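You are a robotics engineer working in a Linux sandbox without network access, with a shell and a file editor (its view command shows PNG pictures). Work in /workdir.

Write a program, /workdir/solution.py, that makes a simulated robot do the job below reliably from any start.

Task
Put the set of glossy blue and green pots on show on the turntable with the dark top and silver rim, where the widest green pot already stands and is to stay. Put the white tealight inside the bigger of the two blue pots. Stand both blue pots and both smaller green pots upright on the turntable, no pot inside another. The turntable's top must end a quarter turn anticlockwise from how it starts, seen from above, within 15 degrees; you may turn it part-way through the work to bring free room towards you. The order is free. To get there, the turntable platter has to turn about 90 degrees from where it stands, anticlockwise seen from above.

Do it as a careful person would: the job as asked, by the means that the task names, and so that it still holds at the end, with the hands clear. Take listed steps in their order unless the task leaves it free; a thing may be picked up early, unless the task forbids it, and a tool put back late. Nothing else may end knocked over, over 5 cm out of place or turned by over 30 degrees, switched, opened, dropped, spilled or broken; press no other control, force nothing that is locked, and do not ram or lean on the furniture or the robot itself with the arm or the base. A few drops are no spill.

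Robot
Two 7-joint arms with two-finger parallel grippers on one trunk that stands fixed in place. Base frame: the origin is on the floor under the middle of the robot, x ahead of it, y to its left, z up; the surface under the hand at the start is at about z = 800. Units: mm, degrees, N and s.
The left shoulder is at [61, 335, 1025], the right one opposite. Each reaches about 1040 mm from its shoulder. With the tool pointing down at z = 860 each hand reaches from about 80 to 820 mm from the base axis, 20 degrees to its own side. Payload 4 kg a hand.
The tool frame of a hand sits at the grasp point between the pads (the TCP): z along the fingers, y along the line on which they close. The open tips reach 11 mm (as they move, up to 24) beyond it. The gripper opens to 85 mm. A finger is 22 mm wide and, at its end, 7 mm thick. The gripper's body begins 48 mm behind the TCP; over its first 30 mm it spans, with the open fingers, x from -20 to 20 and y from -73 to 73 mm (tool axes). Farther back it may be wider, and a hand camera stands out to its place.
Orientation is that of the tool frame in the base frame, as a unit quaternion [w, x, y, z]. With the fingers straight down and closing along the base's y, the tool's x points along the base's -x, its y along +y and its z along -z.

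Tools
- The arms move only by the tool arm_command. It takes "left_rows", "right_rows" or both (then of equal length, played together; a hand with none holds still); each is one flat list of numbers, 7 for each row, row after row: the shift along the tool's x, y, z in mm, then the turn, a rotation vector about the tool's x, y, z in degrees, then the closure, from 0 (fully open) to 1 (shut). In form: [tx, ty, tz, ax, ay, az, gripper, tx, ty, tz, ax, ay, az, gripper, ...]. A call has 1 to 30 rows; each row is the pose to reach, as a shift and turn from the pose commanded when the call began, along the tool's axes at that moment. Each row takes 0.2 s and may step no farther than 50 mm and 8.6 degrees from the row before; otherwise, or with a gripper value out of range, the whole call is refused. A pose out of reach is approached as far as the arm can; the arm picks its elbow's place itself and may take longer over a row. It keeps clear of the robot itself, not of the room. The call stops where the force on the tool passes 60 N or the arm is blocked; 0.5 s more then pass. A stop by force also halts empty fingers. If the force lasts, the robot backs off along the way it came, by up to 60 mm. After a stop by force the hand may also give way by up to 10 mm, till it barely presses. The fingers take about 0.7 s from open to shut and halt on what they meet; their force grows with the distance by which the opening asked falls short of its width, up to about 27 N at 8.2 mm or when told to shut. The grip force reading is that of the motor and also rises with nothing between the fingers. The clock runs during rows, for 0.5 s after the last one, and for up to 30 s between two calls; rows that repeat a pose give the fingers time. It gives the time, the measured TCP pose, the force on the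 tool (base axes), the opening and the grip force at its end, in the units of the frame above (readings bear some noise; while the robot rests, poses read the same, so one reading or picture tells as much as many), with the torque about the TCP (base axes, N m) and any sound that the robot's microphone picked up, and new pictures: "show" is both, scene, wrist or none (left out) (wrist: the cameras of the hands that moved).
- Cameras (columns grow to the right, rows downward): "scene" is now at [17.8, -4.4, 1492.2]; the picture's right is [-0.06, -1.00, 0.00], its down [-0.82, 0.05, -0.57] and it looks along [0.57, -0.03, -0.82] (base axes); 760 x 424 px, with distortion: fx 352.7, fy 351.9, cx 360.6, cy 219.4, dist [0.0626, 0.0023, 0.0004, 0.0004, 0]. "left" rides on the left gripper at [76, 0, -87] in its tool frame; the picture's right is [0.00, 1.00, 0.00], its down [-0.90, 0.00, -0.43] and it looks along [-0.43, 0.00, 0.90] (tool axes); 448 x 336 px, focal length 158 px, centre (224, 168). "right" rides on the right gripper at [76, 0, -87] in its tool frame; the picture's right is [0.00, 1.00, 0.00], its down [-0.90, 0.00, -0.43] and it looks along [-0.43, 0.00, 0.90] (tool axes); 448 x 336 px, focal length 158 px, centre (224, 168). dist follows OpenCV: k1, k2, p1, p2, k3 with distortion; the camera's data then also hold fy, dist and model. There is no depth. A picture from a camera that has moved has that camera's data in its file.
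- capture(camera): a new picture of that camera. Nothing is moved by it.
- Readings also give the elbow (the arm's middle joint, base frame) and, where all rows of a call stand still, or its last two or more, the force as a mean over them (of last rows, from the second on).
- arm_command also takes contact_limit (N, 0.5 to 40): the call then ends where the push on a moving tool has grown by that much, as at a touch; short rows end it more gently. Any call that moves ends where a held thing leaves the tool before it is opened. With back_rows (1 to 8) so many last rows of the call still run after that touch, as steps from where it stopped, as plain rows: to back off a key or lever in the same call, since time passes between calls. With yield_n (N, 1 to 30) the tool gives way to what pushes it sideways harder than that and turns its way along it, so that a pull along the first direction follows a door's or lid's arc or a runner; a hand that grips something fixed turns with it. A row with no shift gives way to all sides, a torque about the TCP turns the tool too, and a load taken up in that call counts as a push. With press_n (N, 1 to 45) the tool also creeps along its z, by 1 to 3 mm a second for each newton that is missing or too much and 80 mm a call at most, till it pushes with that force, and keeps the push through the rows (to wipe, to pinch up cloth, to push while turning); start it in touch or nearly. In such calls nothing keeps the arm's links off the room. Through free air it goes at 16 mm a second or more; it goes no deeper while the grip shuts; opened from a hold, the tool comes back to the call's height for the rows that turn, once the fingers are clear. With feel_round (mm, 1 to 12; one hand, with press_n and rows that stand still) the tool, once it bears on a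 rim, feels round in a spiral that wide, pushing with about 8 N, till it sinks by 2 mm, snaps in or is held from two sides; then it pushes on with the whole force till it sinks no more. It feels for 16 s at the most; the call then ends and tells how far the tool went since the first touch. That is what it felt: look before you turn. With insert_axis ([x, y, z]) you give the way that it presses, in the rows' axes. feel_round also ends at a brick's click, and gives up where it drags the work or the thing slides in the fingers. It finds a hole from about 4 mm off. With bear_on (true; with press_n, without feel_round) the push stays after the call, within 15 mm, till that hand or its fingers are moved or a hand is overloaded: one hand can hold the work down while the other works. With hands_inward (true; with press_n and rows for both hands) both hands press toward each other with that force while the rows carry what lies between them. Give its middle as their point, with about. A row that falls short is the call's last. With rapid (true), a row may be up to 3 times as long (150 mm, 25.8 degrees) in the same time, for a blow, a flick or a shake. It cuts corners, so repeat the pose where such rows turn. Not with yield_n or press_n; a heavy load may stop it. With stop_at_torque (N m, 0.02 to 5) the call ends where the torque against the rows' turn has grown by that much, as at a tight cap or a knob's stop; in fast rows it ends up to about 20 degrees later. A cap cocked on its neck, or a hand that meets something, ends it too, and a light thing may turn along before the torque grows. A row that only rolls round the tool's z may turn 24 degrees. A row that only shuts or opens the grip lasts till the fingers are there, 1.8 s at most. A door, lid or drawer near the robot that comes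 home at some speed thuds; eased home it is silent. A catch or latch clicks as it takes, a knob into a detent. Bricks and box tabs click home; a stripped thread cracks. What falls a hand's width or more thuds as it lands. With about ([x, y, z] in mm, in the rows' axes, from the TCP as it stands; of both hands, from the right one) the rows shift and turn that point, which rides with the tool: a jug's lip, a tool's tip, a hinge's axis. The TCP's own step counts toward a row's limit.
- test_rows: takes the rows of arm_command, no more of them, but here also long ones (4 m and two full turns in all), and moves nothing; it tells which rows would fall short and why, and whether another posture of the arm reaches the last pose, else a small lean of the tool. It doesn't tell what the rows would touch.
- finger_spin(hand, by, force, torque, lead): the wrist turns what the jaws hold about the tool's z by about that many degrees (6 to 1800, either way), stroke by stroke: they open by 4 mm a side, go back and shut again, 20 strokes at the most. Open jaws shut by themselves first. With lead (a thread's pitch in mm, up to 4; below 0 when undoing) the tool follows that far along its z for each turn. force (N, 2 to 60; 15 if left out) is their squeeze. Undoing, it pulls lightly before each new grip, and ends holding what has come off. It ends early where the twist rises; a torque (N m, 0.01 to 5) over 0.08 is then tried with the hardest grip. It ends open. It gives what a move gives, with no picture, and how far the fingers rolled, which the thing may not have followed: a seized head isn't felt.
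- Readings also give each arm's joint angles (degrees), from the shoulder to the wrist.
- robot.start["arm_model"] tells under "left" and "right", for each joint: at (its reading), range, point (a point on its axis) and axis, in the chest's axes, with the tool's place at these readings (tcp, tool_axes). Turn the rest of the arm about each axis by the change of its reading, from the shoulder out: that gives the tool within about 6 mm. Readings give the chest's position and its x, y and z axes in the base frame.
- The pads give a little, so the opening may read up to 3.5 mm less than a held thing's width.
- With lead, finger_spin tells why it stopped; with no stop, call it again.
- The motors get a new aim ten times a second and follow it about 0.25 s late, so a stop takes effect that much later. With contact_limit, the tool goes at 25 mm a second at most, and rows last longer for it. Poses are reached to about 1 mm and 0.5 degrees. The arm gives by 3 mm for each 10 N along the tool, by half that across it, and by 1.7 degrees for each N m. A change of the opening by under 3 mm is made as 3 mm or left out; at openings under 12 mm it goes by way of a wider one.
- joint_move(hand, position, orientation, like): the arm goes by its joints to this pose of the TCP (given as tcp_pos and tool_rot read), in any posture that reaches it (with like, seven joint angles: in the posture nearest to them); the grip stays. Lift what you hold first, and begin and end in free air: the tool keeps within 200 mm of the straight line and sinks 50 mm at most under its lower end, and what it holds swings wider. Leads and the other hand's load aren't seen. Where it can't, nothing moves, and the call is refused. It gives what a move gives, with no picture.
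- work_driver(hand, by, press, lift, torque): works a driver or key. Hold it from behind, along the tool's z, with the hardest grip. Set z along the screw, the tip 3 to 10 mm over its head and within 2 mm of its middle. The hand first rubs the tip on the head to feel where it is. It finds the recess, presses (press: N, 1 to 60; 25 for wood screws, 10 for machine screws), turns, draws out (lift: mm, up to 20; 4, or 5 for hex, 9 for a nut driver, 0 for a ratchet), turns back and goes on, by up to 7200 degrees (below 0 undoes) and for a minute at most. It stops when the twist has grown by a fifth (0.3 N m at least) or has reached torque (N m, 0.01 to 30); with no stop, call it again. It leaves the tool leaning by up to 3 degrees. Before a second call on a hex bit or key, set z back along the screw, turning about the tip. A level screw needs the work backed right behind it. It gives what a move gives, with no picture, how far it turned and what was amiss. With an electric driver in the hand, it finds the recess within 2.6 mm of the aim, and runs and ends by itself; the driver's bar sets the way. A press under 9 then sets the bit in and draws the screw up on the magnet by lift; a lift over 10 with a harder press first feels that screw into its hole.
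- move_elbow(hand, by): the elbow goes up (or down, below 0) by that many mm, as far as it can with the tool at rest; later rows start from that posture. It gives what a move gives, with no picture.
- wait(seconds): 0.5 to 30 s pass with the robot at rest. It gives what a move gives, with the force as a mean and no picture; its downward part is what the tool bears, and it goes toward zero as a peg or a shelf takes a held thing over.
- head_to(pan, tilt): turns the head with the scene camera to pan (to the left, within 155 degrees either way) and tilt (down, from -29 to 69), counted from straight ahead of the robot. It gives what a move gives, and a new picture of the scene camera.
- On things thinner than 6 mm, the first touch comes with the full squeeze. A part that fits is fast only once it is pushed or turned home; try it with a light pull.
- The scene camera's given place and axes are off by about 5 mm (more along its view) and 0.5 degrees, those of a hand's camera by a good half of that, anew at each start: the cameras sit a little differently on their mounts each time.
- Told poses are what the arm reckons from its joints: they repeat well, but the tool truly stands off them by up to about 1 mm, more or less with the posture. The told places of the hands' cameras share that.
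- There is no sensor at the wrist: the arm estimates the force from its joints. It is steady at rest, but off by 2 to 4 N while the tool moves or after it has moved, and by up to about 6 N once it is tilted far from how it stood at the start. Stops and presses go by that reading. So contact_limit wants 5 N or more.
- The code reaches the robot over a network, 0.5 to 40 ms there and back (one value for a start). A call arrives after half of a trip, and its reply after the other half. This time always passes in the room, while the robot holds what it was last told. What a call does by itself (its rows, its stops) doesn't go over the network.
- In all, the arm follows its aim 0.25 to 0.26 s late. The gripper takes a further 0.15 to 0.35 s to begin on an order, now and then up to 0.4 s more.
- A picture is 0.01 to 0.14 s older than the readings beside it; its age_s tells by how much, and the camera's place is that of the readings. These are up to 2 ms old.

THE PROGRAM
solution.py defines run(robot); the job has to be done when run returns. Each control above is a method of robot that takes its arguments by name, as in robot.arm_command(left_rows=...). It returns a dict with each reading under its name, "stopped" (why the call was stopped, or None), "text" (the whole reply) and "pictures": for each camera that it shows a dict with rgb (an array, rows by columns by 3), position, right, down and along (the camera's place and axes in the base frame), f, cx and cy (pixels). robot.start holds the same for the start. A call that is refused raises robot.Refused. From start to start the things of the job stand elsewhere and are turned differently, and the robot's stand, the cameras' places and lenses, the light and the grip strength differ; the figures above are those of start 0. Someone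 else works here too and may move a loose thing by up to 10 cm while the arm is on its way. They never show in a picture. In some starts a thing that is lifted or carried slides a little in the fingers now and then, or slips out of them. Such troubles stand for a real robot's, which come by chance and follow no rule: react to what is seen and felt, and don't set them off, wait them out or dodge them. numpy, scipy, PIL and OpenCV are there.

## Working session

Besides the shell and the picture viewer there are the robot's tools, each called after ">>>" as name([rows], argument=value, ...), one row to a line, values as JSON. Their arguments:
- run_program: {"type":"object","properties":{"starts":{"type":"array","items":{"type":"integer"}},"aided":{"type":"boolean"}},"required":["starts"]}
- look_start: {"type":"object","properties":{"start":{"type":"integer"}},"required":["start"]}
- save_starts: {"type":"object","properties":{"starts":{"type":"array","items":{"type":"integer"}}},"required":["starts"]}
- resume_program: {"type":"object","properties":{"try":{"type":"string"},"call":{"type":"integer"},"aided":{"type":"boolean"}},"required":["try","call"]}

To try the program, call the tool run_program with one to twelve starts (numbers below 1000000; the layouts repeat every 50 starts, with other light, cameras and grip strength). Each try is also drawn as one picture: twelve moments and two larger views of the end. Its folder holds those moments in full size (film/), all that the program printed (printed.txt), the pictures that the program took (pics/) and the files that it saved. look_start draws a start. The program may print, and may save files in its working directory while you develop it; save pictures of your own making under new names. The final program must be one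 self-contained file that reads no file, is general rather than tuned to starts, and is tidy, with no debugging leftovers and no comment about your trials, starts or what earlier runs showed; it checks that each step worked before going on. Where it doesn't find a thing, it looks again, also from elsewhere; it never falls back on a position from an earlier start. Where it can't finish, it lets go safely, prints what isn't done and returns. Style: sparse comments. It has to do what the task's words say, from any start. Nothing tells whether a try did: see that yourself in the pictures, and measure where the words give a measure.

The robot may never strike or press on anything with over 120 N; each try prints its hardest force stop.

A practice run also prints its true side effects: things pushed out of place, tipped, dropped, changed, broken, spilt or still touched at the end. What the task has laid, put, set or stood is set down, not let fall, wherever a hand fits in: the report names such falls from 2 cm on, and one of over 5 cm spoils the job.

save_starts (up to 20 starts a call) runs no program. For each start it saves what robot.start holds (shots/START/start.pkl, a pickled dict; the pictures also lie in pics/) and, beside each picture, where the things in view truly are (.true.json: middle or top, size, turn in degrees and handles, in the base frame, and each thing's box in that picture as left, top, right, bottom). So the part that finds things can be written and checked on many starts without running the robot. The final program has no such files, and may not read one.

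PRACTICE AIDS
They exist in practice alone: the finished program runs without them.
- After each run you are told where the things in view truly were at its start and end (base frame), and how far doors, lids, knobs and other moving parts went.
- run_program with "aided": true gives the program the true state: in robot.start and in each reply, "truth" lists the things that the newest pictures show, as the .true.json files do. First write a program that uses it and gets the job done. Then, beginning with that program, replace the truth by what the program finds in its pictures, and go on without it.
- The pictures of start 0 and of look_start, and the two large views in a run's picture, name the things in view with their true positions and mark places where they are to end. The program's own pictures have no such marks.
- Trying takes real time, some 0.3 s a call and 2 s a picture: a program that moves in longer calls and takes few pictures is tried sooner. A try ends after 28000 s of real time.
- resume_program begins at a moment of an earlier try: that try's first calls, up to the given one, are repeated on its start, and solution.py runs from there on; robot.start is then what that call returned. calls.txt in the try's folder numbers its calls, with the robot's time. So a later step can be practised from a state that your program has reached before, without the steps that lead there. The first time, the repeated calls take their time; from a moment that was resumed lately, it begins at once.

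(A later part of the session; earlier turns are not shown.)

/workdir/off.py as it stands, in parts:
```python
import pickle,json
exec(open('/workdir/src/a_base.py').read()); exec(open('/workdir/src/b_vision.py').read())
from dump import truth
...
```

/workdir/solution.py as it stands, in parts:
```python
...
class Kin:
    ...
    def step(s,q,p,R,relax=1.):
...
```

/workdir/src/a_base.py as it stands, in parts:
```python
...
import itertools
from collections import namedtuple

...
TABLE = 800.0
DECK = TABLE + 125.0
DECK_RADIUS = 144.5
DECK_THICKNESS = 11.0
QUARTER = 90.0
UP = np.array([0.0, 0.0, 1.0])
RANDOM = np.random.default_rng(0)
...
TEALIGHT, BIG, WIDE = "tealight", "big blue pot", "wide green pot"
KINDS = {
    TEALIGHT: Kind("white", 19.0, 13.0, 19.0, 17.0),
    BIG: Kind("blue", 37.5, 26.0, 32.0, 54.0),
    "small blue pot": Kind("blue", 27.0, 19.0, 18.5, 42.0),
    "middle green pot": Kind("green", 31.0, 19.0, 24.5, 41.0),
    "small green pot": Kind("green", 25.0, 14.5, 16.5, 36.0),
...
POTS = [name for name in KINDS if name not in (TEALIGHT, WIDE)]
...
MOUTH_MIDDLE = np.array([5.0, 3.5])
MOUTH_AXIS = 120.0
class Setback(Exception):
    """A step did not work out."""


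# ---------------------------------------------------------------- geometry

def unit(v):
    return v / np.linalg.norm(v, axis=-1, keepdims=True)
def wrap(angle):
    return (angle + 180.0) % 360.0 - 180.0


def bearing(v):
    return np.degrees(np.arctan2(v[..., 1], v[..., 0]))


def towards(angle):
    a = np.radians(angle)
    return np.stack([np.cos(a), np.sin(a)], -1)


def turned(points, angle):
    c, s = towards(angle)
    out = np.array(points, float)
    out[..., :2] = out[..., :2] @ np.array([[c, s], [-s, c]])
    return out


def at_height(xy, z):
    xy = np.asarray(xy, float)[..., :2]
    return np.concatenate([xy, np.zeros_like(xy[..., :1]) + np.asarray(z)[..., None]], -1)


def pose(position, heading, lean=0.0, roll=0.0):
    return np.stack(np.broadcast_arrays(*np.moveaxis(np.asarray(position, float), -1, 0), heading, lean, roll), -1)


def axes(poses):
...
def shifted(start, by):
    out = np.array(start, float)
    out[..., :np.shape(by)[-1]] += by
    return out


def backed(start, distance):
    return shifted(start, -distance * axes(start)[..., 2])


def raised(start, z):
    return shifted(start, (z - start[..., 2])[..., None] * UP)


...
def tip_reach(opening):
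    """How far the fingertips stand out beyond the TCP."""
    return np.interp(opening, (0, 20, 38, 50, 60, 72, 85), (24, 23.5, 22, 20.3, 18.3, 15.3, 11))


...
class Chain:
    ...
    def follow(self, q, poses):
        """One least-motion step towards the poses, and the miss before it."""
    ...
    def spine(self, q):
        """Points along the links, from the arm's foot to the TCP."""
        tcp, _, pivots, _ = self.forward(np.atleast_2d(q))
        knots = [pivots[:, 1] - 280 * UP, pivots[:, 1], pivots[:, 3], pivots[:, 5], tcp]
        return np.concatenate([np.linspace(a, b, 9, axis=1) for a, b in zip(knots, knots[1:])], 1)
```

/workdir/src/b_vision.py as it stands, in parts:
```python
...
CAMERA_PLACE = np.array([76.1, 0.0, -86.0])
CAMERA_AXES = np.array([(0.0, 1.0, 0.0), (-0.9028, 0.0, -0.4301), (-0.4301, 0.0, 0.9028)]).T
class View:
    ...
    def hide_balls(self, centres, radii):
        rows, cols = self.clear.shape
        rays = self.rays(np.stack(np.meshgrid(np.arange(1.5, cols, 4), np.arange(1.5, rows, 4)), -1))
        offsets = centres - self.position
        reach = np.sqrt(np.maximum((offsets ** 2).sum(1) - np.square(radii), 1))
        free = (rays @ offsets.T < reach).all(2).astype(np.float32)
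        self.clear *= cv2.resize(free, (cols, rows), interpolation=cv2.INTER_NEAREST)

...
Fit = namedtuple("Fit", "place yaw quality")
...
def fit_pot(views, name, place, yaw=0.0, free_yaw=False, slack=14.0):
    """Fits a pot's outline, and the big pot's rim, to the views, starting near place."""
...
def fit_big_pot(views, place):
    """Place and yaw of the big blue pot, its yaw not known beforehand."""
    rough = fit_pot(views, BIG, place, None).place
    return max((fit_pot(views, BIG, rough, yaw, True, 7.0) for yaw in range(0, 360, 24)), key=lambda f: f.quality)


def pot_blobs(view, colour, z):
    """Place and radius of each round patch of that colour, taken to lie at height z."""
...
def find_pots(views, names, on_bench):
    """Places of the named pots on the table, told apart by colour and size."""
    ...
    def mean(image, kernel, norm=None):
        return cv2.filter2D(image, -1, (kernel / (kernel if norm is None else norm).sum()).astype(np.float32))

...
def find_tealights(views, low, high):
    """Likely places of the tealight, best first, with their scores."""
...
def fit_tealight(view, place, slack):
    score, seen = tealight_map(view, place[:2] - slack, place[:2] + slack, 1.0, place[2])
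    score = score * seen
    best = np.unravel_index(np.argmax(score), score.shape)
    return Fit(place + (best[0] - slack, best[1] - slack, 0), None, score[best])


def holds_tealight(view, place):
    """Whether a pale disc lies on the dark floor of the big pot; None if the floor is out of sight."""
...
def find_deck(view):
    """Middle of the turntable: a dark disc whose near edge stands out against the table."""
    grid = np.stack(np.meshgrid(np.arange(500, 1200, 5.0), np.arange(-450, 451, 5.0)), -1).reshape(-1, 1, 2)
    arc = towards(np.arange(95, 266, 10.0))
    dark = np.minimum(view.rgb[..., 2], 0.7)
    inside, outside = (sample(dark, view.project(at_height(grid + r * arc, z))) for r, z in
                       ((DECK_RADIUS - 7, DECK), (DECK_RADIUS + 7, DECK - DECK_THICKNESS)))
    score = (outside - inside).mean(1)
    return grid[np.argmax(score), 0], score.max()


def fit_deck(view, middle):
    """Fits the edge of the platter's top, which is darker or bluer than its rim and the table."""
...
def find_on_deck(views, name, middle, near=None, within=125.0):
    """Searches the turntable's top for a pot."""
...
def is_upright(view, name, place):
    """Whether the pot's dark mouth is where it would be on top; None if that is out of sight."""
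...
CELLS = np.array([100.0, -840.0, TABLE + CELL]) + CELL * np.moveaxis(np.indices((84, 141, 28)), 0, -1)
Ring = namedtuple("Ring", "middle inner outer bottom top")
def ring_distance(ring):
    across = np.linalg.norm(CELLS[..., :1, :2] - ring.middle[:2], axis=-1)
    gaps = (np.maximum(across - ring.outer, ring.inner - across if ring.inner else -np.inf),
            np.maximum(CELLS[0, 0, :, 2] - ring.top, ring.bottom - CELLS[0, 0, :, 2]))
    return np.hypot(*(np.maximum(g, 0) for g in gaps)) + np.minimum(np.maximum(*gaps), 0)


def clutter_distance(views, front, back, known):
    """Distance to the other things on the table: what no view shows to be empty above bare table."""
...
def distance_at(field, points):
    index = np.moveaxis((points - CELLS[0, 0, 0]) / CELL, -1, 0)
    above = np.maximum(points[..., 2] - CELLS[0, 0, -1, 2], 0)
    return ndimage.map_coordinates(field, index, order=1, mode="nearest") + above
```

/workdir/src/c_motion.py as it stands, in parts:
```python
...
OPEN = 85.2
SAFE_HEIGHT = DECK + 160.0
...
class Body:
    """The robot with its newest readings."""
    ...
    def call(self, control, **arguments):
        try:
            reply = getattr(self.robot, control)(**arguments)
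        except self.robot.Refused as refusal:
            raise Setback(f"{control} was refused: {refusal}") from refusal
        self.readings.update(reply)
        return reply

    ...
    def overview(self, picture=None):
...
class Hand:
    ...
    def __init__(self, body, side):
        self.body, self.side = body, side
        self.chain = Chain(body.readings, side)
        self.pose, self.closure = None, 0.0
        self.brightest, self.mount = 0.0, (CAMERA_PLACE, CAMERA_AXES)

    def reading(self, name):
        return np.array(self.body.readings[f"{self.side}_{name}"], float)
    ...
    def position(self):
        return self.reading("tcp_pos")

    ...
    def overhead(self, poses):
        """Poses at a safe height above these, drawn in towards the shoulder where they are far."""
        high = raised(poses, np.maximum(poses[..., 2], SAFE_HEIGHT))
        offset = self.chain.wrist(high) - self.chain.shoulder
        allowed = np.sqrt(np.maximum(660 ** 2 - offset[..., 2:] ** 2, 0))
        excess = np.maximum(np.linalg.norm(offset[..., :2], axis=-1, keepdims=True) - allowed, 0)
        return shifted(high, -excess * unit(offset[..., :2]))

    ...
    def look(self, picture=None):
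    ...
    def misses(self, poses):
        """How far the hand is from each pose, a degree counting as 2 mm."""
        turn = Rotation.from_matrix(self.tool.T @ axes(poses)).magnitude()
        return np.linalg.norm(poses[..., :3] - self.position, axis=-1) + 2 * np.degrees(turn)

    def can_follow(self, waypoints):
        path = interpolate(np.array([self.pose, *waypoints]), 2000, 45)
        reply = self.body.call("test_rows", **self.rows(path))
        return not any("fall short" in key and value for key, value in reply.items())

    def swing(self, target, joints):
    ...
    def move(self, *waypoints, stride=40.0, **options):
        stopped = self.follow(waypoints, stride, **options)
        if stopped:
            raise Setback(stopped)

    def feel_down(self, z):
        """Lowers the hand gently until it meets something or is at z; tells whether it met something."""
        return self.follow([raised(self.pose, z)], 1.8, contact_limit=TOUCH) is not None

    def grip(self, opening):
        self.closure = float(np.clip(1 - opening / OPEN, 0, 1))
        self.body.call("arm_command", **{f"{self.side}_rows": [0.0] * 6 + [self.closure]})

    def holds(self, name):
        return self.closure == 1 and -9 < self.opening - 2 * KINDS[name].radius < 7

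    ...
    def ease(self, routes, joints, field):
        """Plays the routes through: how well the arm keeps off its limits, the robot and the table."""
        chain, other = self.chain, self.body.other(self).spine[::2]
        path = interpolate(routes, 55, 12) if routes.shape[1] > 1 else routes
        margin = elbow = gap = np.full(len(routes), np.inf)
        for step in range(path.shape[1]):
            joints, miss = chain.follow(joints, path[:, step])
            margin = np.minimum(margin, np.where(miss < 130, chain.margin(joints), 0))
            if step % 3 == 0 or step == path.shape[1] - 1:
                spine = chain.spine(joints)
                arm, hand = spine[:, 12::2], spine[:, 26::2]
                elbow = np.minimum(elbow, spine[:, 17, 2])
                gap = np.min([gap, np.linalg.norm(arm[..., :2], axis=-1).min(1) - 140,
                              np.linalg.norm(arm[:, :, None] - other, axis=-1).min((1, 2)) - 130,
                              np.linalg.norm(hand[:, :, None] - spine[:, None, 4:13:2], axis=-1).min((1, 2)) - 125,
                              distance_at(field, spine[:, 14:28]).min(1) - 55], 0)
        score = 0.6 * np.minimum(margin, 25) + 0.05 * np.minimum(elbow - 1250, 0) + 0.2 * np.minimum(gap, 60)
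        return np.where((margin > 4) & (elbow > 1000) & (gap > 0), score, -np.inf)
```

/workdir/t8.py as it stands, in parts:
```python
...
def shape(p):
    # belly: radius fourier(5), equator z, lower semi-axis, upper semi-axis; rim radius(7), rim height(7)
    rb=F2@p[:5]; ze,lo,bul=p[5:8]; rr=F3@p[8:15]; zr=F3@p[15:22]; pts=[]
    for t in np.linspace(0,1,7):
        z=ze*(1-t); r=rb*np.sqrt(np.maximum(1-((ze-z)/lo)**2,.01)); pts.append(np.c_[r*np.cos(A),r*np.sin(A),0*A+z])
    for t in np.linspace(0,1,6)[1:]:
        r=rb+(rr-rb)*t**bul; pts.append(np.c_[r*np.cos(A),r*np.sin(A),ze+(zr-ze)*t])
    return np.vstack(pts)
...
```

```bash
cd /workdir; cat > src/d_job.py <<'E'


# --------------------------------------------------------------------- job

# Where each pot is to stand: degrees round the platter from the wide pot.
BERTHS = {BIG: 251.0, "middle green pot": 186.0, "small blue pot": 126.0, "small green pot": 68.0}
BERTH_RADIUS = 86.0
TEALIGHT_GRASP = 31.0
TEALIGHT_RELEASE = 62.5
SAMPLES = 6000
ATTEMPTS = 6


class NoWay(Setback):
    """No arm can follow any of the routes."""


class Shifted(Setback):
    """A thing is not where the route was laid for."""


def anywhere(low, high):
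    return RANDOM.uniform(low, high, SAMPLES)


def grasp_pose(name, place, heading, lean):
    """The pads take a thing by its widest part, their lowest corner just clear of what it stands on."""
    kind = KINDS[name]
    at = pose(at_height(place, place[..., 2] + kind.waist), heading, lean)
    inset = np.minimum((kind.waist - 3.5) / towards(at[..., 4]).sum(-1, keepdims=True), 11)
    tool = axes(at)
    return shifted(at, (11 - inset) * tool[..., 0] - (tip_reach(2 * kind.radius) - inset) * tool[..., 2])


class Job:
    def __init__(self, robot):
        self.body = Body(robot)
        self.places = {}
        self.shown = {}
        self.decoys = []
        self.middle = self.rough_middle = self.load = None
        self.middles, self.trail = [], []
        self.clutter = np.full(CELLS.shape[:3], 200.0)
        self.turn, self.lit, self.checked = 0.0, False, False

    # ---- planning

    def rings(self, ignore=()):
        rings = [Ring(place, 0, KINDS[name].radius + 1, place[2], place[2] + KINDS[name].height)
                 for name, place in self.places.items() if name not in ignore]
        if self.middle is not None:
            rings.append(Ring(self.middle, 0, 96, TABLE, TABLE + 45))
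            if "platter" not in ignore:
                rings += [Ring(self.middle, 0, DECK_RADIUS, DECK - 26, DECK - 22),
                          Ring(self.middle, DECK_RADIUS, DECK_RADIUS + 4, DECK - DECK_THICKNESS, DECK)]
        return rings

    def obstacles(self, ignore=()):
        return np.min([self.clutter] + [ring_distance(ring) for ring in self.rings(ignore)], 0)

    def begin(self, routes_for, ignore=(), load=None, hands=None):
        """Brings a hand to the start of the best route that it can follow, the other hand parked."""
        field = self.obstacles(ignore)
        plans = [plan for hand in hands or self.body.hands for plan in hand.plans(routes_for(hand), field, load)]
        for plan in sorted(plans, key=lambda p: -p.score)[:30:3]:
            if not hands:
                self.park(self.body.other(plan.hand))
            try:
                plan.hand.swing(plan.route[0], plan.joints)
            except Declined:
                continue
            if len(plan.route) == 1 or plan.hand.can_follow(plan.route[1:]):
                return plan.hand, plan.route
        raise NoWay("no arm has a clear way")

    def visit(self, pose_for, hands=None):
        return self.begin(lambda hand: np.tile(pose_for(hand), (25, 1, 1)), hands=hands)[0]

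    def park(self, hand):
        side = np.sign(hand.chain.shoulder[1])
        spot = pose((330, 620 * side, SAFE_HEIGHT + 80), 10 * side, 25)
        if hand.misses(spot) > 15:
            self.visit(lambda _: spot, [hand])
            hand.rest = hand.spine

    def vantage(self, hand):
        heading = hand.outward(self.middle)
        return pose(at_height(self.middle - 235 * towards(heading), SAFE_HEIGHT), heading, 45)

    # ---- looking

    def survey(self, first_views=()):
        """Finds the turntable and every thing of the job, looking from more places while one is missing."""
        for hand in self.body.hands:
            self.park(hand)
        views = [self.body.overview(), *(hand.look() for hand in self.body.hands), *first_views]
        if self.middle is None:
            self.middle = find_deck(views[0])
        self.inspect(self.visit(self.vantage).look())
        front = self.middle[0] - 660
        for y, heading in ((-150, 20), (150, -20), (-480, -10), (480, 10), (0, 0)):
            if self.take_stock(views, front):
                break
            spot = pose((max(front + 230, 380), y, SAFE_HEIGHT), heading, 30)
            try:
                views.append(self.visit(lambda _: spot).look())
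            except NoWay:
                continue
        else:
            self.take_stock(views, front)
        self.clutter = clutter_distance(views, front + 15, self.middle[0] + 150, self.rings())

    def take_stock(self, views, front):
        """Notes where the loose things stand on the table; tells whether all were found."""
        def on_bench(place):
            return front - 20 < place[0] < self.middle[0] - 150 and abs(place[1]) < 800

        self.places = {name: self.places[name] for name in self.shown}
        self.places.update(find_pots(views, [name for name in POTS if name not in self.shown], on_bench))
        if not self.lit:
            for place, score in find_tealights(views, (front, -760), (self.middle[0] - 150, 700)):
                if score > 0.25 and all(np.linalg.norm(place - other) > 35
                                        for other in [*self.decoys, *self.places.values()]):
                    self.places[TEALIGHT] = place
                    break
        return len(self.places) == len(KINDS) - self.lit

    def inspect(self, view):
        """Measures the turntable's place, its turn and the pots on it; gives the pots that were seen."""
        middle, quality = fit_deck(view, self.middle)
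        if quality < 0.12:
            raise Setback("the turntable is not to be seen")
        self.middles.append(middle)
        self.middle = np.mean(self.middles, 0)
        seen = {}
        for name in [WIDE, *(name for name in POTS if name in self.shown)]:
            fit = Fit(None, None, 0.0)
            if name in self.shown:
                fit = find_on_deck([view], name, middle, middle + turned(self.shown[name], self.turn), 25)
            if fit.quality < 0.45:
                fit = find_on_deck([view], name, middle)
            if fit.quality >= 0.45 and all(np.linalg.norm(fit.place[:2] - middle - o) > 40 for o in seen.values()):
                seen[name] = fit.place[:2] - middle
        if WIDE not in self.shown and WIDE not in seen:
            raise Setback("the wide green pot is not to be seen")
        turns = [wrap(bearing(seen[name]) - bearing(self.shown[name]) - self.turn) for name in seen if name in self.shown]
        if turns:
            self.turn += np.median(turns)
        self.shown.update({name: turned(offset, -self.turn) for name, offset in seen.items()})
        self.places.update({name: at_height(self.middle + turned(offset, self.turn), DECK)
                            for name, offset in self.shown.items()})
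        return seen

    def locate(self, view, name):
        """The fit of a thing in a close view, searched for round its last place; None if it is not there."""
        place = self.places[name]
        others = [p for other, p in self.places.items() if other != name]

        def fit(near):
            if name == TEALIGHT:
                return fit_tealight(view, near, 20)
            return fit_big_pot([view], near) if name == BIG else fit_pot([view], name, near, None)

        least = 0.45 if name == TEALIGHT else 0.55
        best = fit(place)
        if best.quality < least:
            if name == TEALIGHT:
                best = fit_tealight(view, place, 130)
            else:
                for blob, _ in pot_blobs(view, KINDS[name].colour, place[2] + KINDS[name].waist):
                    blob = at_height(blob, place[2])
                    if np.linalg.norm(blob - place) < 150 and all(np.linalg.norm(blob - p) > 35 for p in others):
                        best = max(best, fit(blob), key=lambda f: f.quality)
        return best if best.quality >= least else None

    def sight(self, view, name):
        """Corrects a thing's place from a close view; gives the fit and how far off it was."""
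        fit = self.locate(view, name)
        if fit is None:
            raise Setback(f"the {name} is not where it was")
        off = np.linalg.norm(fit.place - self.places[name])
        self.places[name] = fit.place
        return fit, off

    # ---- handling

    def pick(self, hand, name, route):
        planned = self.places[name]
        hand.move(route[1])
        view = hand.look()
        if name == TEALIGHT and self.locate(view, name) is None:
            self.decoys.append(planned)
        for attempt in range(6):
            _, off = self.sight(view, name)
            if np.linalg.norm(self.places[name] - planned) > 22:
                raise Shifted(f"the {name} has been moved")
            grasp = shifted(route[2], self.places[name] - planned)
            if attempt and off < 3.5:
                hand.move(grasp, stride=5, contact_limit=9)
                if self.sight(hand.look(), name)[1] < 6:
                    break
            else:
                hand.move(backed(grasp, 55))
            view = hand.look()
        else:
            raise Setback(f"the {name} could not be lined up")
        hand.grip(0)
        if not hand.holds(name):
            hand.grip(OPEN)
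            raise Setback(f"the {name} is not in the grip")
        self.load, self.trail = name, []
        self.shown.pop(name, None)

    def convey(self, hand, *waypoints):
        for waypoint in waypoints:
            self.trail.append(hand.pose)
            stopped = hand.follow([waypoint], 30)
            if stopped or not hand.holds(self.load):
                raise Setback(stopped or f"the {self.load} slipped out")

    def set_down(self, hand, z):
        """Lowers the load until it stands, the hand being at about z by then, and lets go."""
        for _ in range(4):
            before = hand.position[2]
            hand.feel_down(z - 8)
            if hand.position[2] < z + 3 or hand.position[2] > before - 4:
                break
        if not hand.holds(self.load):
            raise Setback(f"the {self.load} slipped out")
        hand.grip(hand.opening + 15)
        self.load = None
        hand.move(backed(hand.pose, 65), stride=20)
        hand.grip(OPEN)

    def carry(self, name, spots):
        """Moves a thing to one of the spots, on the table or the turntable."""
        start, to_deck = self.places[name], spots[0, 2] == DECK

        def routes_for(hand):
            spot = RANDOM.choice(spots, SAMPLES)
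            lean = anywhere(28, 60) if to_deck or start[2] == DECK else anywhere(15, 45)
            grasp = grasp_pose(name, start, hand.outward(start) + anywhere(-170, 170), lean)
            release = grasp_pose(name, spot, hand.outward(spot) + anywhere(-45, 45), lean)
            hover, back = backed(grasp, 90), backed(release, 65)
            lift = shifted(grasp, RANDOM.choice([80, 80, 200], (SAMPLES, 1)) * UP)
            over = via = shifted(release, (30 if to_deck else 80) * UP)
            if to_deck:
                way, offset = towards(release[:, 3]), spot[:, :2] - self.middle
                along = (way * offset).sum(1)
                via = shifted(over, -way * (along + np.sqrt(along ** 2 + 215 ** 2 - (offset ** 2).sum(1)))[:, None])
            leave = np.tile(self.vantage(hand), (SAMPLES, 1)) if to_deck else hand.overhead(back)
            return np.stack([hand.overhead(hover), hover, grasp, lift, via, over, release, back, leave], 1)

        hand, route = self.begin(routes_for, [name], (2, KINDS[name].radius))
        self.pick(hand, name, route)
        self.convey(hand, raised(hand.pose, route[3, 2]), *route[4:6])
        self.set_down(hand, route[6, 2])
        self.places[name] = route[6, :3] - grasp_pose(name, np.zeros(3), *route[6, 3:5])[:3]
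        self.places[name][2] = spots[0, 2]
        if to_deck:
            self.shown[name] = turned(self.places[name][:2] - self.middle, -self.turn)
        view = hand.look()
        self.sight(view, name)
        if name == BIG and self.lit and holds_tealight(view, self.places[name]) is False:
            self.lit = False
            raise Setback("the tealight is no longer in the pot")
        hand.move(route[8])
        return hand

    # ---- the steps

    def light(self):
        """Puts the tealight into the big pot, first making room for an upright hand if need be."""
        try:
            if BIG in self.shown:
                raise NoWay("the big blue pot is out of an upright hand's reach")
            self.insert_tealight()
        except NoWay:
            name = max((TEALIGHT, BIG), key=lambda n: np.linalg.norm(self.places[n] - (420, 0, TABLE)))
            front = self.middle[0] - 660
            spots = np.stack([anywhere(max(front + 80, 330), 480), anywhere(-200, 200), np.full(SAMPLES, TABLE)], 1)
            room = distance_at(self.obstacles([name]), spots + 24 * UP)
            self.carry(name, spots[room >= min(np.percentile(room, 80), KINDS[name].radius + 70)])

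    def insert_tealight(self):
        tealight, pot = self.places[TEALIGHT], self.places[BIG]

        def routes_for(hand):
            grasp = pose(tealight + TEALIGHT_GRASP * UP, hand.outward(tealight) + anywhere(-120, 120))
            inside = pose(pot + TEALIGHT_RELEASE * UP, hand.outward(pot) + anywhere(-40, 40))
            hover, over = raised(grasp, TABLE + 110), raised(inside, TABLE + 110)
            aside = shifted(over, -65 * towards(over[:, 3]))
            return np.stack([hand.overhead(hover), hover, grasp, hover, aside, over, inside, over], 1)

        hand, route = self.begin(routes_for, [TEALIGHT, BIG], (2, KINDS[TEALIGHT].radius))
        self.pick(hand, TEALIGHT, route)
        self.convey(hand, raised(hand.pose, route[3, 2]), route[4])
        aside = self.line_up(hand)
        if hand.feel_down(TABLE + TEALIGHT_RELEASE) and hand.position[2] > TABLE + TEALIGHT_RELEASE + 3:
            raise Setback("the fingers met the pot's rim")
        hand.grip(hand.opening + 4.2)
        hand.grip(26)
        self.load = None
        hand.move(raised(hand.pose, aside[2]), stride=12)
        hand.grip(OPEN)
        hand.move(aside)
        view = hand.look()
        self.sight(view, BIG)
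        if not holds_tealight(view, self.places[BIG]):
            raise Setback("the tealight is not in the pot")
        self.lit = True
        del self.places[TEALIGHT]
        hand.move(hand.overhead(hand.pose))

    def line_up(self, hand):
        """Brings the held tealight over the big pot, the fingers along the long way of its mouth."""
        views = []
        for attempt in range(7):
            view = hand.look()
            view.hide_balls(hand.position[None] + 22 * hand.tool[:, 2], 22.0)
            fit, off = self.sight(view, BIG)
            views = [*views[-2:], view] if off < 4 else [view]
            if len(views) > 1:
                fit = fit_pot(views, BIG, fit.place, fit.yaw, True, 6.0)
            outward = hand.outward(fit.place)
            heading = hand.pose[3] + wrap(2 * (fit.yaw + MOUTH_AXIS + 90 - hand.pose[3])) / 2
            if abs(heading - outward) > 125:
                heading -= 180 * np.sign(heading - outward)
            over = pose(at_height(fit.place[:2] + turned(MOUTH_MIDDLE, fit.yaw), TABLE + 98), heading)
            if len(views) > 1 and np.linalg.norm(over[:3] - hand.position) < 3 and abs(heading - hand.pose[3]) < 8:
                self.convey(hand, over)
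                return shifted(raised(over, TABLE + 110), -65 * towards(heading))
            if not hand.can_follow([over, raised(over, TABLE + TEALIGHT_RELEASE)]):
                raise NoWay("the hand cannot get over the big blue pot")
            self.convey(hand, raised(over, hand.pose[2]), over)
        raise Setback("the tealight could not be lined up with the pot")

    def show(self, name):
        """Stands a pot on the turntable, at its berth or else in any free place."""
        grid = np.stack(np.mgrid[-90:91:3, -90:91:3], -1).reshape(-1, 2)
        free = np.linalg.norm(grid, axis=1) <= BERTH_RADIUS + 2
        for other, offset in self.shown.items():
            if other != name:
                free &= np.linalg.norm(grid - offset, axis=1) > KINDS[name].radius + KINDS[other].radius + 14
        if not free.any():
            raise Setback("there is no room on the turntable")
        berth = BERTH_RADIUS * towards(bearing(self.shown[WIDE]) + BERTHS[name])
        spots = grid[free][np.argsort(np.linalg.norm(grid[free] - berth, axis=1))]
        spots = at_height(self.middle + turned(spots, self.turn), DECK)
        try:
            hand = self.carry(name, spots[:1])
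        except NoWay:
            hand = self.carry(name, spots)
        self.inspect(hand.look())

    def turn_platter(self):
        """Pinches the platter's rim with a level hand and leads it round in strokes."""
        angle = QUARTER - self.turn
        count = int(abs(angle) / 50) + 1
        stroke = angle / count

        def at_rim(where, roll, gap=0.0, z=DECK - 6):
            return pose(at_height(self.middle + (DECK_RADIUS + 3 + gap) * towards(where), z), where - 180, 90, roll)

        def routes_for(_):
            first, roll = anywhere(150, 210) - stroke / 2, RANDOM.choice([-90, 90], SAMPLES)
            arc = [at_rim(first + t * stroke, roll) for t in (0, 0.5, 1)]
            stops = [at_rim(first, roll, 60), *arc, at_rim(first + stroke, roll, 60)] * count
            routes = np.stack([at_rim(first, roll, 130, SAFE_HEIGHT + 40), at_rim(first, roll, 60, DECK + 40), *stops,
                               at_rim(first + stroke, roll, 130, SAFE_HEIGHT + 40)], 1)
            free = np.ones(SAMPLES, bool)
            for k, (name, offset) in itertools.product(range(count), self.shown.items()):
                tip = (DECK_RADIUS - 20) * towards(first - self.turn - k * stroke)
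                free &= np.linalg.norm(tip - offset, axis=1) > KINDS[name].radius + 18
            return routes[free]

        hand, route = self.begin(routes_for, ["platter", *self.shown])
        first, roll = route[2, 3] + 180, route[2, 5]
        hand.grip(48)
        hand.move(route[1])
        for _ in range(count):
            hand.move(at_rim(first, roll, 60), at_rim(first, roll, 35))
            hand.move(at_rim(first, roll), stride=5, contact_limit=9)
            hand.grip(0)
            if not 6 < hand.opening < 17:
                raise Setback("the platter's rim is not in the grip")
            stopped = hand.follow(at_rim(first + stroke * np.r_[0.01, 0.04:0.97:0.046, 0.99, 1], roll), 40)
            self.turn += hand.pose[3] + 180 - first
            hand.grip(48)
            if stopped:
                raise Setback(stopped)
            hand.move(at_rim(first + stroke, roll, 60), stride=20)
        hand.move(route[-1])
        hand.grip(OPEN)
        self.middles = []
        self.inspect(self.visit(self.vantage).look())

    def check(self):
        """Looks at the turntable from both sides; a pot that neither view shows is searched for anew."""
        seen = set()
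        for hand in self.body.hands:
            self.park(self.body.other(hand))
            seen.update(self.inspect(self.visit(self.vantage, [hand]).look()))
        lost = set(self.shown) - seen - {WIDE}
        for name in lost:
            del self.shown[name], self.places[name]
        if lost:
            raise Setback("not seen on the turntable: " + ", ".join(sorted(lost)))

    # ---- the whole

    def open_steps(self):
        """What is left to do, in order: (wording, things needed, action)."""
        def showing(names):
            return [(f"stand the {name} on the turntable", [name], lambda name=name: self.show(name))
                    for name in names if name not in self.shown or np.linalg.norm(self.shown[name]) > 99]

        steps = [] if self.lit else [("put the tealight into the big blue pot", [TEALIGHT, BIG], self.light)]
        steps += showing(list(BERTHS)[:2])
        if abs(self.turn - QUARTER) > 6:
            steps.append(("turn the platter a quarter turn", [], self.turn_platter))
        return steps + showing(list(BERTHS)[2:])

    def withdraw(self):
        """Puts a load back where it came from, lets go and lifts the hands clear."""
        for hand in self.body.hands:
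            if hand.pose is None or hand.position[2] > SAFE_HEIGHT - 10 and hand.closure == 0:
                continue
            if self.load and hand.holds(self.load):
                if hand.follow([*self.trail[:0:-1], shifted(self.trail[0], 25 * UP)], 30) is None:
                    self.set_down(hand, self.trail[0][2])
            if hand.closure == 1 and hand.opening > 3:
                hand.grip(hand.opening + (4.2 if self.load == TEALIGHT else 20))
            hand.follow([backed(hand.pose, 60)], 20)
            hand.grip(OPEN)
            hand.follow([hand.overhead(hand.pose)], 40)
        self.load = None

    def work(self):
        pictures = self.body.readings["pictures"]
        first_views = [self.body.overview(pictures["scene"]), *(h.look(pictures[h.side]) for h in self.body.hands)]
        tries, surveyed = Counter(), False
        while tries["look"] < 3 * ATTEMPTS:
            try:
                if not surveyed:
                    tries["look"] += 1
                    self.withdraw()
                    views, first_views = first_views, ()
                    self.survey(views)
                    surveyed = True
                steps = [step for step in self.open_steps() if tries[step[0]] < ATTEMPTS]
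                if not steps:
                    if self.checked:
                        break
                    self.check()
                    self.checked = True
                    continue
                wording, needed, action = steps[0]
                tries[wording] += 1
                self.checked = False
                for name in needed:
                    if name not in self.places:
                        raise Setback(f"the {name} was not found")
                action()
            except Shifted as change:
                print(f"Planning anew: {change}.")
                self.withdraw()
            except Setback as setback:
                print(f"Looking again: {setback}.")
                surveyed = False


def run(robot):
    job = Job(robot)
    try:
        job.work()
    finally:
        job.withdraw()
        for hand in job.body.hands:
            job.park(hand)
    left = [wording for wording, _, _ in job.open_steps()]
    print("Not done: " + "; ".join(left) + "." if left else f"Done; the platter has turned {job.turn:.0f} degrees.")
E
python3 - <<'E'
s=open('/workdir/src/a_base.py').read()
s=s.replace("from collections import namedtuple","from collections import Counter, namedtuple")
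s=s.replace('''    """A step did not work out."""
''','''    """A step did not work out."""


class Declined(Setback):
    """The robot refused a call; nothing has moved."""
''')
open('/workdir/src/a_base.py','w').write(s)
s=open('/workdir/src/c_motion.py').read()
s=s.replace('raise Setback(f"{control} was refused','raise Declined(f"{control} was refused')
s=s.replace('''        self.brightest, self.mount = 0.0, (CAMERA_PLACE, CAMERA_AXES)
''','''        self.brightest, self.mount = 0.0, (CAMERA_PLACE, CAMERA_AXES)
        self.rest = self.spine
''')
s=s.replace("self.body.other(self).spine[::2]","self.body.other(self).rest[::2]")
open('/workdir/src/c_motion.py','w').write(s)
s=open('/workdir/src/b_vision.py').read()
s=s.replace("return grid[np.argmax(score), 0], score.max()\n\n\ndef fit_deck","return grid[np.argmax(score), 0]\n\n\ndef fit_deck")
open('/workdir/src/b_vision.py','w').write(s)
E
cat > src/z_dev.py <<'E'


# ---- development wrapper
import pickle, time, traceback
_LOG = dict(shots=[], calls=[])
_now = [0.0]
def _f(v): return np.round(np.asarray(v, float), 1).tolist()
class _Proxy:
    def __init__(s, robot):
        s._r = robot; s.start = robot.start; s.Refused = robot.Refused; s.n = 0; s.last = dict(robot.start); s.truth = None
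        _LOG['start'] = {k: v for k, v in robot.start.items()}
    def __getattr__(s, name):
        def f(**kw):
            s.n += 1
            try: r = getattr(s._r, name)(**kw)
            except s._r.Refused as e:
                print(f'  #{s.n} {name} REFUSED {e}'); raise
            s.last.update(r); _now[0] = s.last['time_s']
            rec = {k: v for k, v in r.items() if k not in ('pictures', 'text')}
            _LOG['calls'].append((s.n, name, kw, rec))
            if name == 'capture':
                cam = kw['camera']; d = dict(r['pictures'][cam]); d.update(cam=cam, truth=r.get('truth'), n=s.n, tag=f'#{s.n}')
                for h in ('left', 'right'):
                    d[h + '_pose'] = (np.array(s.last[h + '_tcp_pos']), Rotation.from_quat(np.roll(s.last[h + '_tool_rot'], -1)).as_matrix())
                    d[h + '_w'] = s.last[h + '_gripper_width']; d[h + '_q'] = s.last[h + '_joint angles']
                _LOG['shots'].append(d); s.truth = r.get('truth')
                print(f'  #{s.n} shot {len(_LOG["shots"]) - 1} {cam}')
            elif name == 'test_rows':
                if any('fall short' in k for k in r): print(f'  #{s.n} test', r['text'][:260])
            else:
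                h = kw.get('hand') or ('left' if 'left_rows' in kw else 'right')
                print(f"  #{s.n} {name[:5]} {h[0]} t{s.last['time_s']:.0f} p{_f(s.last[h + '_tcp_pos'])} w{s.last[h + '_gripper_width']} el{s.last[h + '_elbow'][2]:.0f} J{np.round(s.last[h + '_joint angles']).astype(int).tolist()} F{s.last[h + '_force']}", ('STOP ' + r['stopped'][:110]) if r['stopped'] else '', {k: v for k, v in r.items() if 'sound' in k or 'heard' in k} or '')
            return r
        return f
def _truth(job):
    tr = job.body.robot.truth
    T = {}
    for t in ((tr['things'] if isinstance(tr, dict) else tr) or []):
        n = t['name']
        if n == 'small round pot': n = 'middle green pot' if max(t['size']) > 60 else 'small blue pot'
        T[{'large round pot': BIG, 'slant-mouthed pot': 'small green pot', 'wide round pot': WIDE, 'turntable platter': 'tt'}.get(n, n)] = t
    return T
def _spy(cls, name, after):
    old = getattr(cls, name)
    def new(self, *a, **k):
        t0 = time.process_time(); out = old(self, *a, **k); after(self, out, time.process_time() - t0, *a, **k); return out
    setattr(cls, name, new)
def _a_locate(job, fit, dt, view, name):
    t = _truth(job).get(name); _LOG['shots'][-1].setdefault('wanted', []).append((name, None if fit is None else tuple(fit)))
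    print('   locate', name, None if fit is None else (_f(fit.place), round(float(fit.quality), 2), fit.yaw and round(float(fit.yaw)),
          'err', t and _f(fit.place[:2] - t['centre'][:2]), t and t.get('yaw'), 'up', name != TEALIGHT and is_upright(view, name, fit.place)))
def _a_inspect(job, seen, dt, view):
    T = _truth(job); _LOG['shots'][-1]['inspect'] = dict(middle=job.middle, seen=seen, shown=dict(job.shown), turn=job.turn)
    print('   inspect', _f(job.middle), 'err', 'tt' in T and _f(job.middles[-1] - T['tt']['centre'][:2]), 'turn', round(job.turn, 1), {n[:9]: (_f(o), n in T and _f(job.places[n][:2] - T[n]['centre'][:2])) for n, o in seen.items()})
def _a_plans(hand, plans, dt, routes, field, load=None):
    if routes.shape[1] > 1: print('   plans', hand.side, len(plans), plans and round(max(p.score for p in plans), 1), f'{dt:.1f}s')
def _a_begin(job, out, dt, routes_for, ignore=(), load=None, hands=None):
    hand, route = out
    if len(route) > 1: print('   route', hand.side, list(ignore), 'room', _f(hand.room(route[None], job.obstacles(ignore), load, 1)), [np.round(r).astype(int).tolist() for r in route[[2, -3]]])
_spy(Job, 'locate', _a_locate); _spy(Job, 'inspect', _a_inspect); _spy(Hand, 'plans', _a_plans); _spy(Job, 'begin', _a_begin)
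_spy(Job, 'survey', lambda job, out, dt, *a: print('   survey', {n: _f(p) for n, p in job.places.items()}, f'{dt:.1f}s'))
_run = run
def run(robot):
    try: _run(_Proxy(robot))
    except Exception: traceback.print_exc(file=__import__('sys').stdout)
    finally: pickle.dump(_LOG, open('log.pkl', 'wb'))
E
cat > build.sh <<'E'
#!/bin/bash
cd /workdir; cat src/a_base.py src/b_vision.py src/c_motion.py src/d_job.py > final.py
if [ "$1" = final ]; then cp final.py solution.py; else cat final.py src/z_dev.py > solution.py; fi
python3 -c "import ast;ast.parse(open('solution.py').read())" && wc -l solution.py
E
chmod +x build.sh; ./build.sh; python3 -m pyflakes final.py 2>&1 | head
```

```text
1399 solution.py
python3.13: No module named pyflakes
```

>>> run_program(starts=[0], aided=true)

```text
start 0: the program ran to its end; ended at 258 s after 140 calls; force stops 0; side effects: none; picture: runs/011_start0/film.png
truly, at the start (base frame, mm): tealight middle [299.0, -444.0, 808.0], turned -136.0 degrees; large round pot middle [296.0, -212.0, 827.0], turned -24.0 degrees; top of the turntable top [830.0, 50.0, 925.0], turned -90.0 degrees; small round pot middle [256.0, -99.0, 821.0], turned 11.0 degrees; small round pot middle [354.0, 334.0, 821.0], turned 91.0 degrees; turntable platter middle [830.0, 50.0, 919.0], turned to -0.0 degrees (shut 0.0, open 90.0); slant-mouthed pot middle [258.0, 73.0, 818.0], turned 42.0 degrees; rolling pin middle [485.0, -290.0, 828.0], turned -90.0 degrees; wooden rib middle [530.0, 187.0, 803.0], turned -20.0 degrees; cut-out clay disc middle [580.0, -280.0, 809.0], turned -90.0 degrees; cut-out clay disc middle [600.0, -260.0, 809.0], turned -90.0 degrees; scrap dish middle [600.0, -280.0, 818.0], turned -90.0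 degrees; cut-out clay disc middle [600.0, -300.0, 809.0], turned -90.0 degrees; cut-out clay disc middle [620.0, -280.0, 809.0], turned -90.0 degrees; drill clutch ring middle [613.0, 459.0, 958.0], turned to 320.4 degrees (shut 0.0, open 320.0); cordless drill middle [558.0, 449.0, 893.0], turned 10.0 degrees
truly, at the end (base frame, mm): tealight middle [915.0, 60.0, 938.0], turned -11.0 degrees; large round pot middle [914.0, 59.0, 952.0], turned 146.0 degrees; top of the turntable top [830.0, 50.0, 925.0], turned 1.0 degrees; small round pot middle [870.0, -24.0, 946.0], turned -28.0 degrees; small round pot middle [790.0, -29.0, 946.0], turned 34.0 degrees; turntable platter middle [830.0, 50.0, 919.0], turned to 91.3 degrees (shut 0.0, open 90.0); slant-mouthed pot middle [744.0, 44.0, 943.0], turned -67.0 degrees; wheel speed dial middle [470.0, 672.0, 854.0], turned to 0.0 degrees (shut 0.0, open 240.0); water spray bottle trigger middle [430.0, -901.0, 980.0], turned to -0.0 degrees (shut 0.0, open 20.0); water bowl middle [320.0, 730.0, 831.0], turned -90.0 degrees; liner brush middle [333.0, -710.0, 805.0], turned -89.0 degrees; mop brush middle [300.0, -710.0, 805.0], turned -92.0 degrees; round brush middle [366.0, -710.0, 805.0], turned -86.0 degrees; stirring stick middle [250.0, -710.0, 802.0], turned -92.0 degrees; drill clutch ring middle [613.0, 459.0, 958.0], turned to 320.4 degrees (shut 0.0, open 320.0); bisque test tile middle [470.0, -570.0, 804.0], turned -90.0 degrees
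truly, parts that move: turntable platter turns from 0 (shut) to 90 (open) degrees: -0 at the start, -0.5 to 91.3 on the way, 91.3 at the end; drill clutch ring turns from 0 (shut) to 320 (open) degrees: 320.4 at the start, 320.4 to 320.4 on the way, 320.4 at the end; wheel speed dial turns from 0 (shut) to 240 (open) degrees: 0 at the start, 0 to 0 on the way, 0 at the end; drill direction selector slides from -4 (shut) to 4 (open) mm: 4 at the start, 4 to 4 on the way, 4 at the end; water spray bottle trigger turns from 0 (shut) to 20 (open) degrees: -0 at the start, -0 to -0 on the way, -0 at the end; drill chuck with its bit turns from 0 (shut) to 90 (open) degrees: 0 at the start, 0 to 0 on the way, 0 at the end; drill trigger slides from 0 (shut) to 8 (open) mm: -0 at the start, -0 to -0 on the way, -0 at the end
79 J[30, 33, -6, 110, -51, 56, 133] F[0.0, 0.0, -1.2]  
  #125 arm_c r t228 p[618.1, -7.5, 980.3] w49.7 el1377 J[66, 32, 48, 103, -64, 17, 46] F[-2.9, 0.6, 0.2]  
  #126 arm_c r t230 p[738.8, 41.2, 979.3] w49.7 el1298 J[56, 49, 51, 75, -60, 33, 32] F[-3.2, 0.3, 0.4]  
  #127 arm_c r t235 p[738.5, 42.2, 951.2] w49.7 el1293 J[56, 50, 48, 78, -63, 28, 35] F[-2.4, 0.7, 2.3] STOP stopped in row 21 (right hand): the force on the tool changed by as much as was asked; the commanded pose now  
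  #128 arm_c r t236 p[737.6, 42.4, 951.2] w64.7 el1293 J[56, 50, 48, 78, -63, 28, 35] F[-1.1, 1.0, 1.0]  
  #129 arm_c r t237 p[696.2, 25.2, 997.5] w64.7 el1334 J[61, 42, 51, 85, -58, 30, 34] F[-1.3, 1.6, 0.5]  
  #130 arm_c r t238 p[696.4, 25.3, 997.9] w85.2 el1334 J[61, 42, 51, 85, -58, 30, 34] F[-1.4, 1.4, 0.5]  
  #131 shot 29 right
   locate small green pot ([742.2, 44.1, 925.0], 0.79, None, 'err', [-1.8, 0.1], -67.0, 'up', np.float32(0.20995459))
  #132 arm_c r t240 p[620.4, -55.2, 1084.3] w85.2 el1413 J[67, 22, 57, 99, -51, 30, 43] F[-1.9, 1.0, -0.7]  
  #133 shot 30 right
   inspect [831.3, 49.5] err [1.3, -0.5] turn 91.8 {'wide gree': ([-36.8, 72.9], [-1.5, 0.4]), 'big blue ': ([85.1, 8.7], [2.4, -0.8]), 'small blu': ([-41.8, -78.9], [-0.5, -0.4]), 'middle gr': ([40.4, -74.0], [1.8, -0.5]), 'small gre': ([-88.8, -7.3], [-1.5, -1.8])}
  #134 joint r t243 p[329.4, -620.4, 1165.3] w85.2 el1440 J[16, -10, 67, 93, -8, 72, 43] F[-1.6, 2.3, 0.5]  
  #135 joint l t247 p[611.0, 131.3, 1084.5] w85.2 el1437 J[28, 11, 10, 104, -9, 20, 8] F[0.1, 0.1, -0.7]  
  #136 shot 31 left
   inspect [831.6, 50.1] err [2.3, 2.0] turn 91.4 {'wide gree': ([-35.6, 76.5], [-0.1, 4.7]), 'big blue ': ([85.8, 1.5], [3.4, -7.3]), 'small blu': ([-39.7, -83.4], [1.9, -4.3]), 'middle gr': ([52.2, -80.4], [13.8, -6.3]), 'small gre': ([-88.6, -6.7], [-1.0, -0.6])}
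  #137 joint l t251 p[329.6, 620.0, 1165.2] w85.2 el1432 J[26, -15, 70, 93, 0, 71, 35] F[-1.3, -1.7, 0.8]  
  #138 joint r t254 p[621.3, -54.1, 1084.6] w85.2 el1418 J[62, 20, 50, 98, -44, 28, 37] F[-0.8, 1.3, 1.1]  
  #139 shot 32 right
   inspect [829.3, 49.3] err [-9.9, -3.9] turn 95.2 {'wide gree': ([-25.3, 76.4], [8.0, 3.7]), 'big blue ': ([96.4, 14.1], [11.6, 4.4]), 'small blu': ([-29.9, -75.2], [9.4, 3.1]), 'middle gr': ([52.0, -69.5], [11.3, 3.8]), 'small gre': ([-77.4, -3.5], [7.9, 1.8])}
  #140 joint r t258 p[330.2, -619.5, 1164.6] w85.2 el1438 J[20, -12, 68, 93, -5, 72, 41] F[-0.6, 0.8, 0.6]  
Done; the platter has turned 95 degrees.
```

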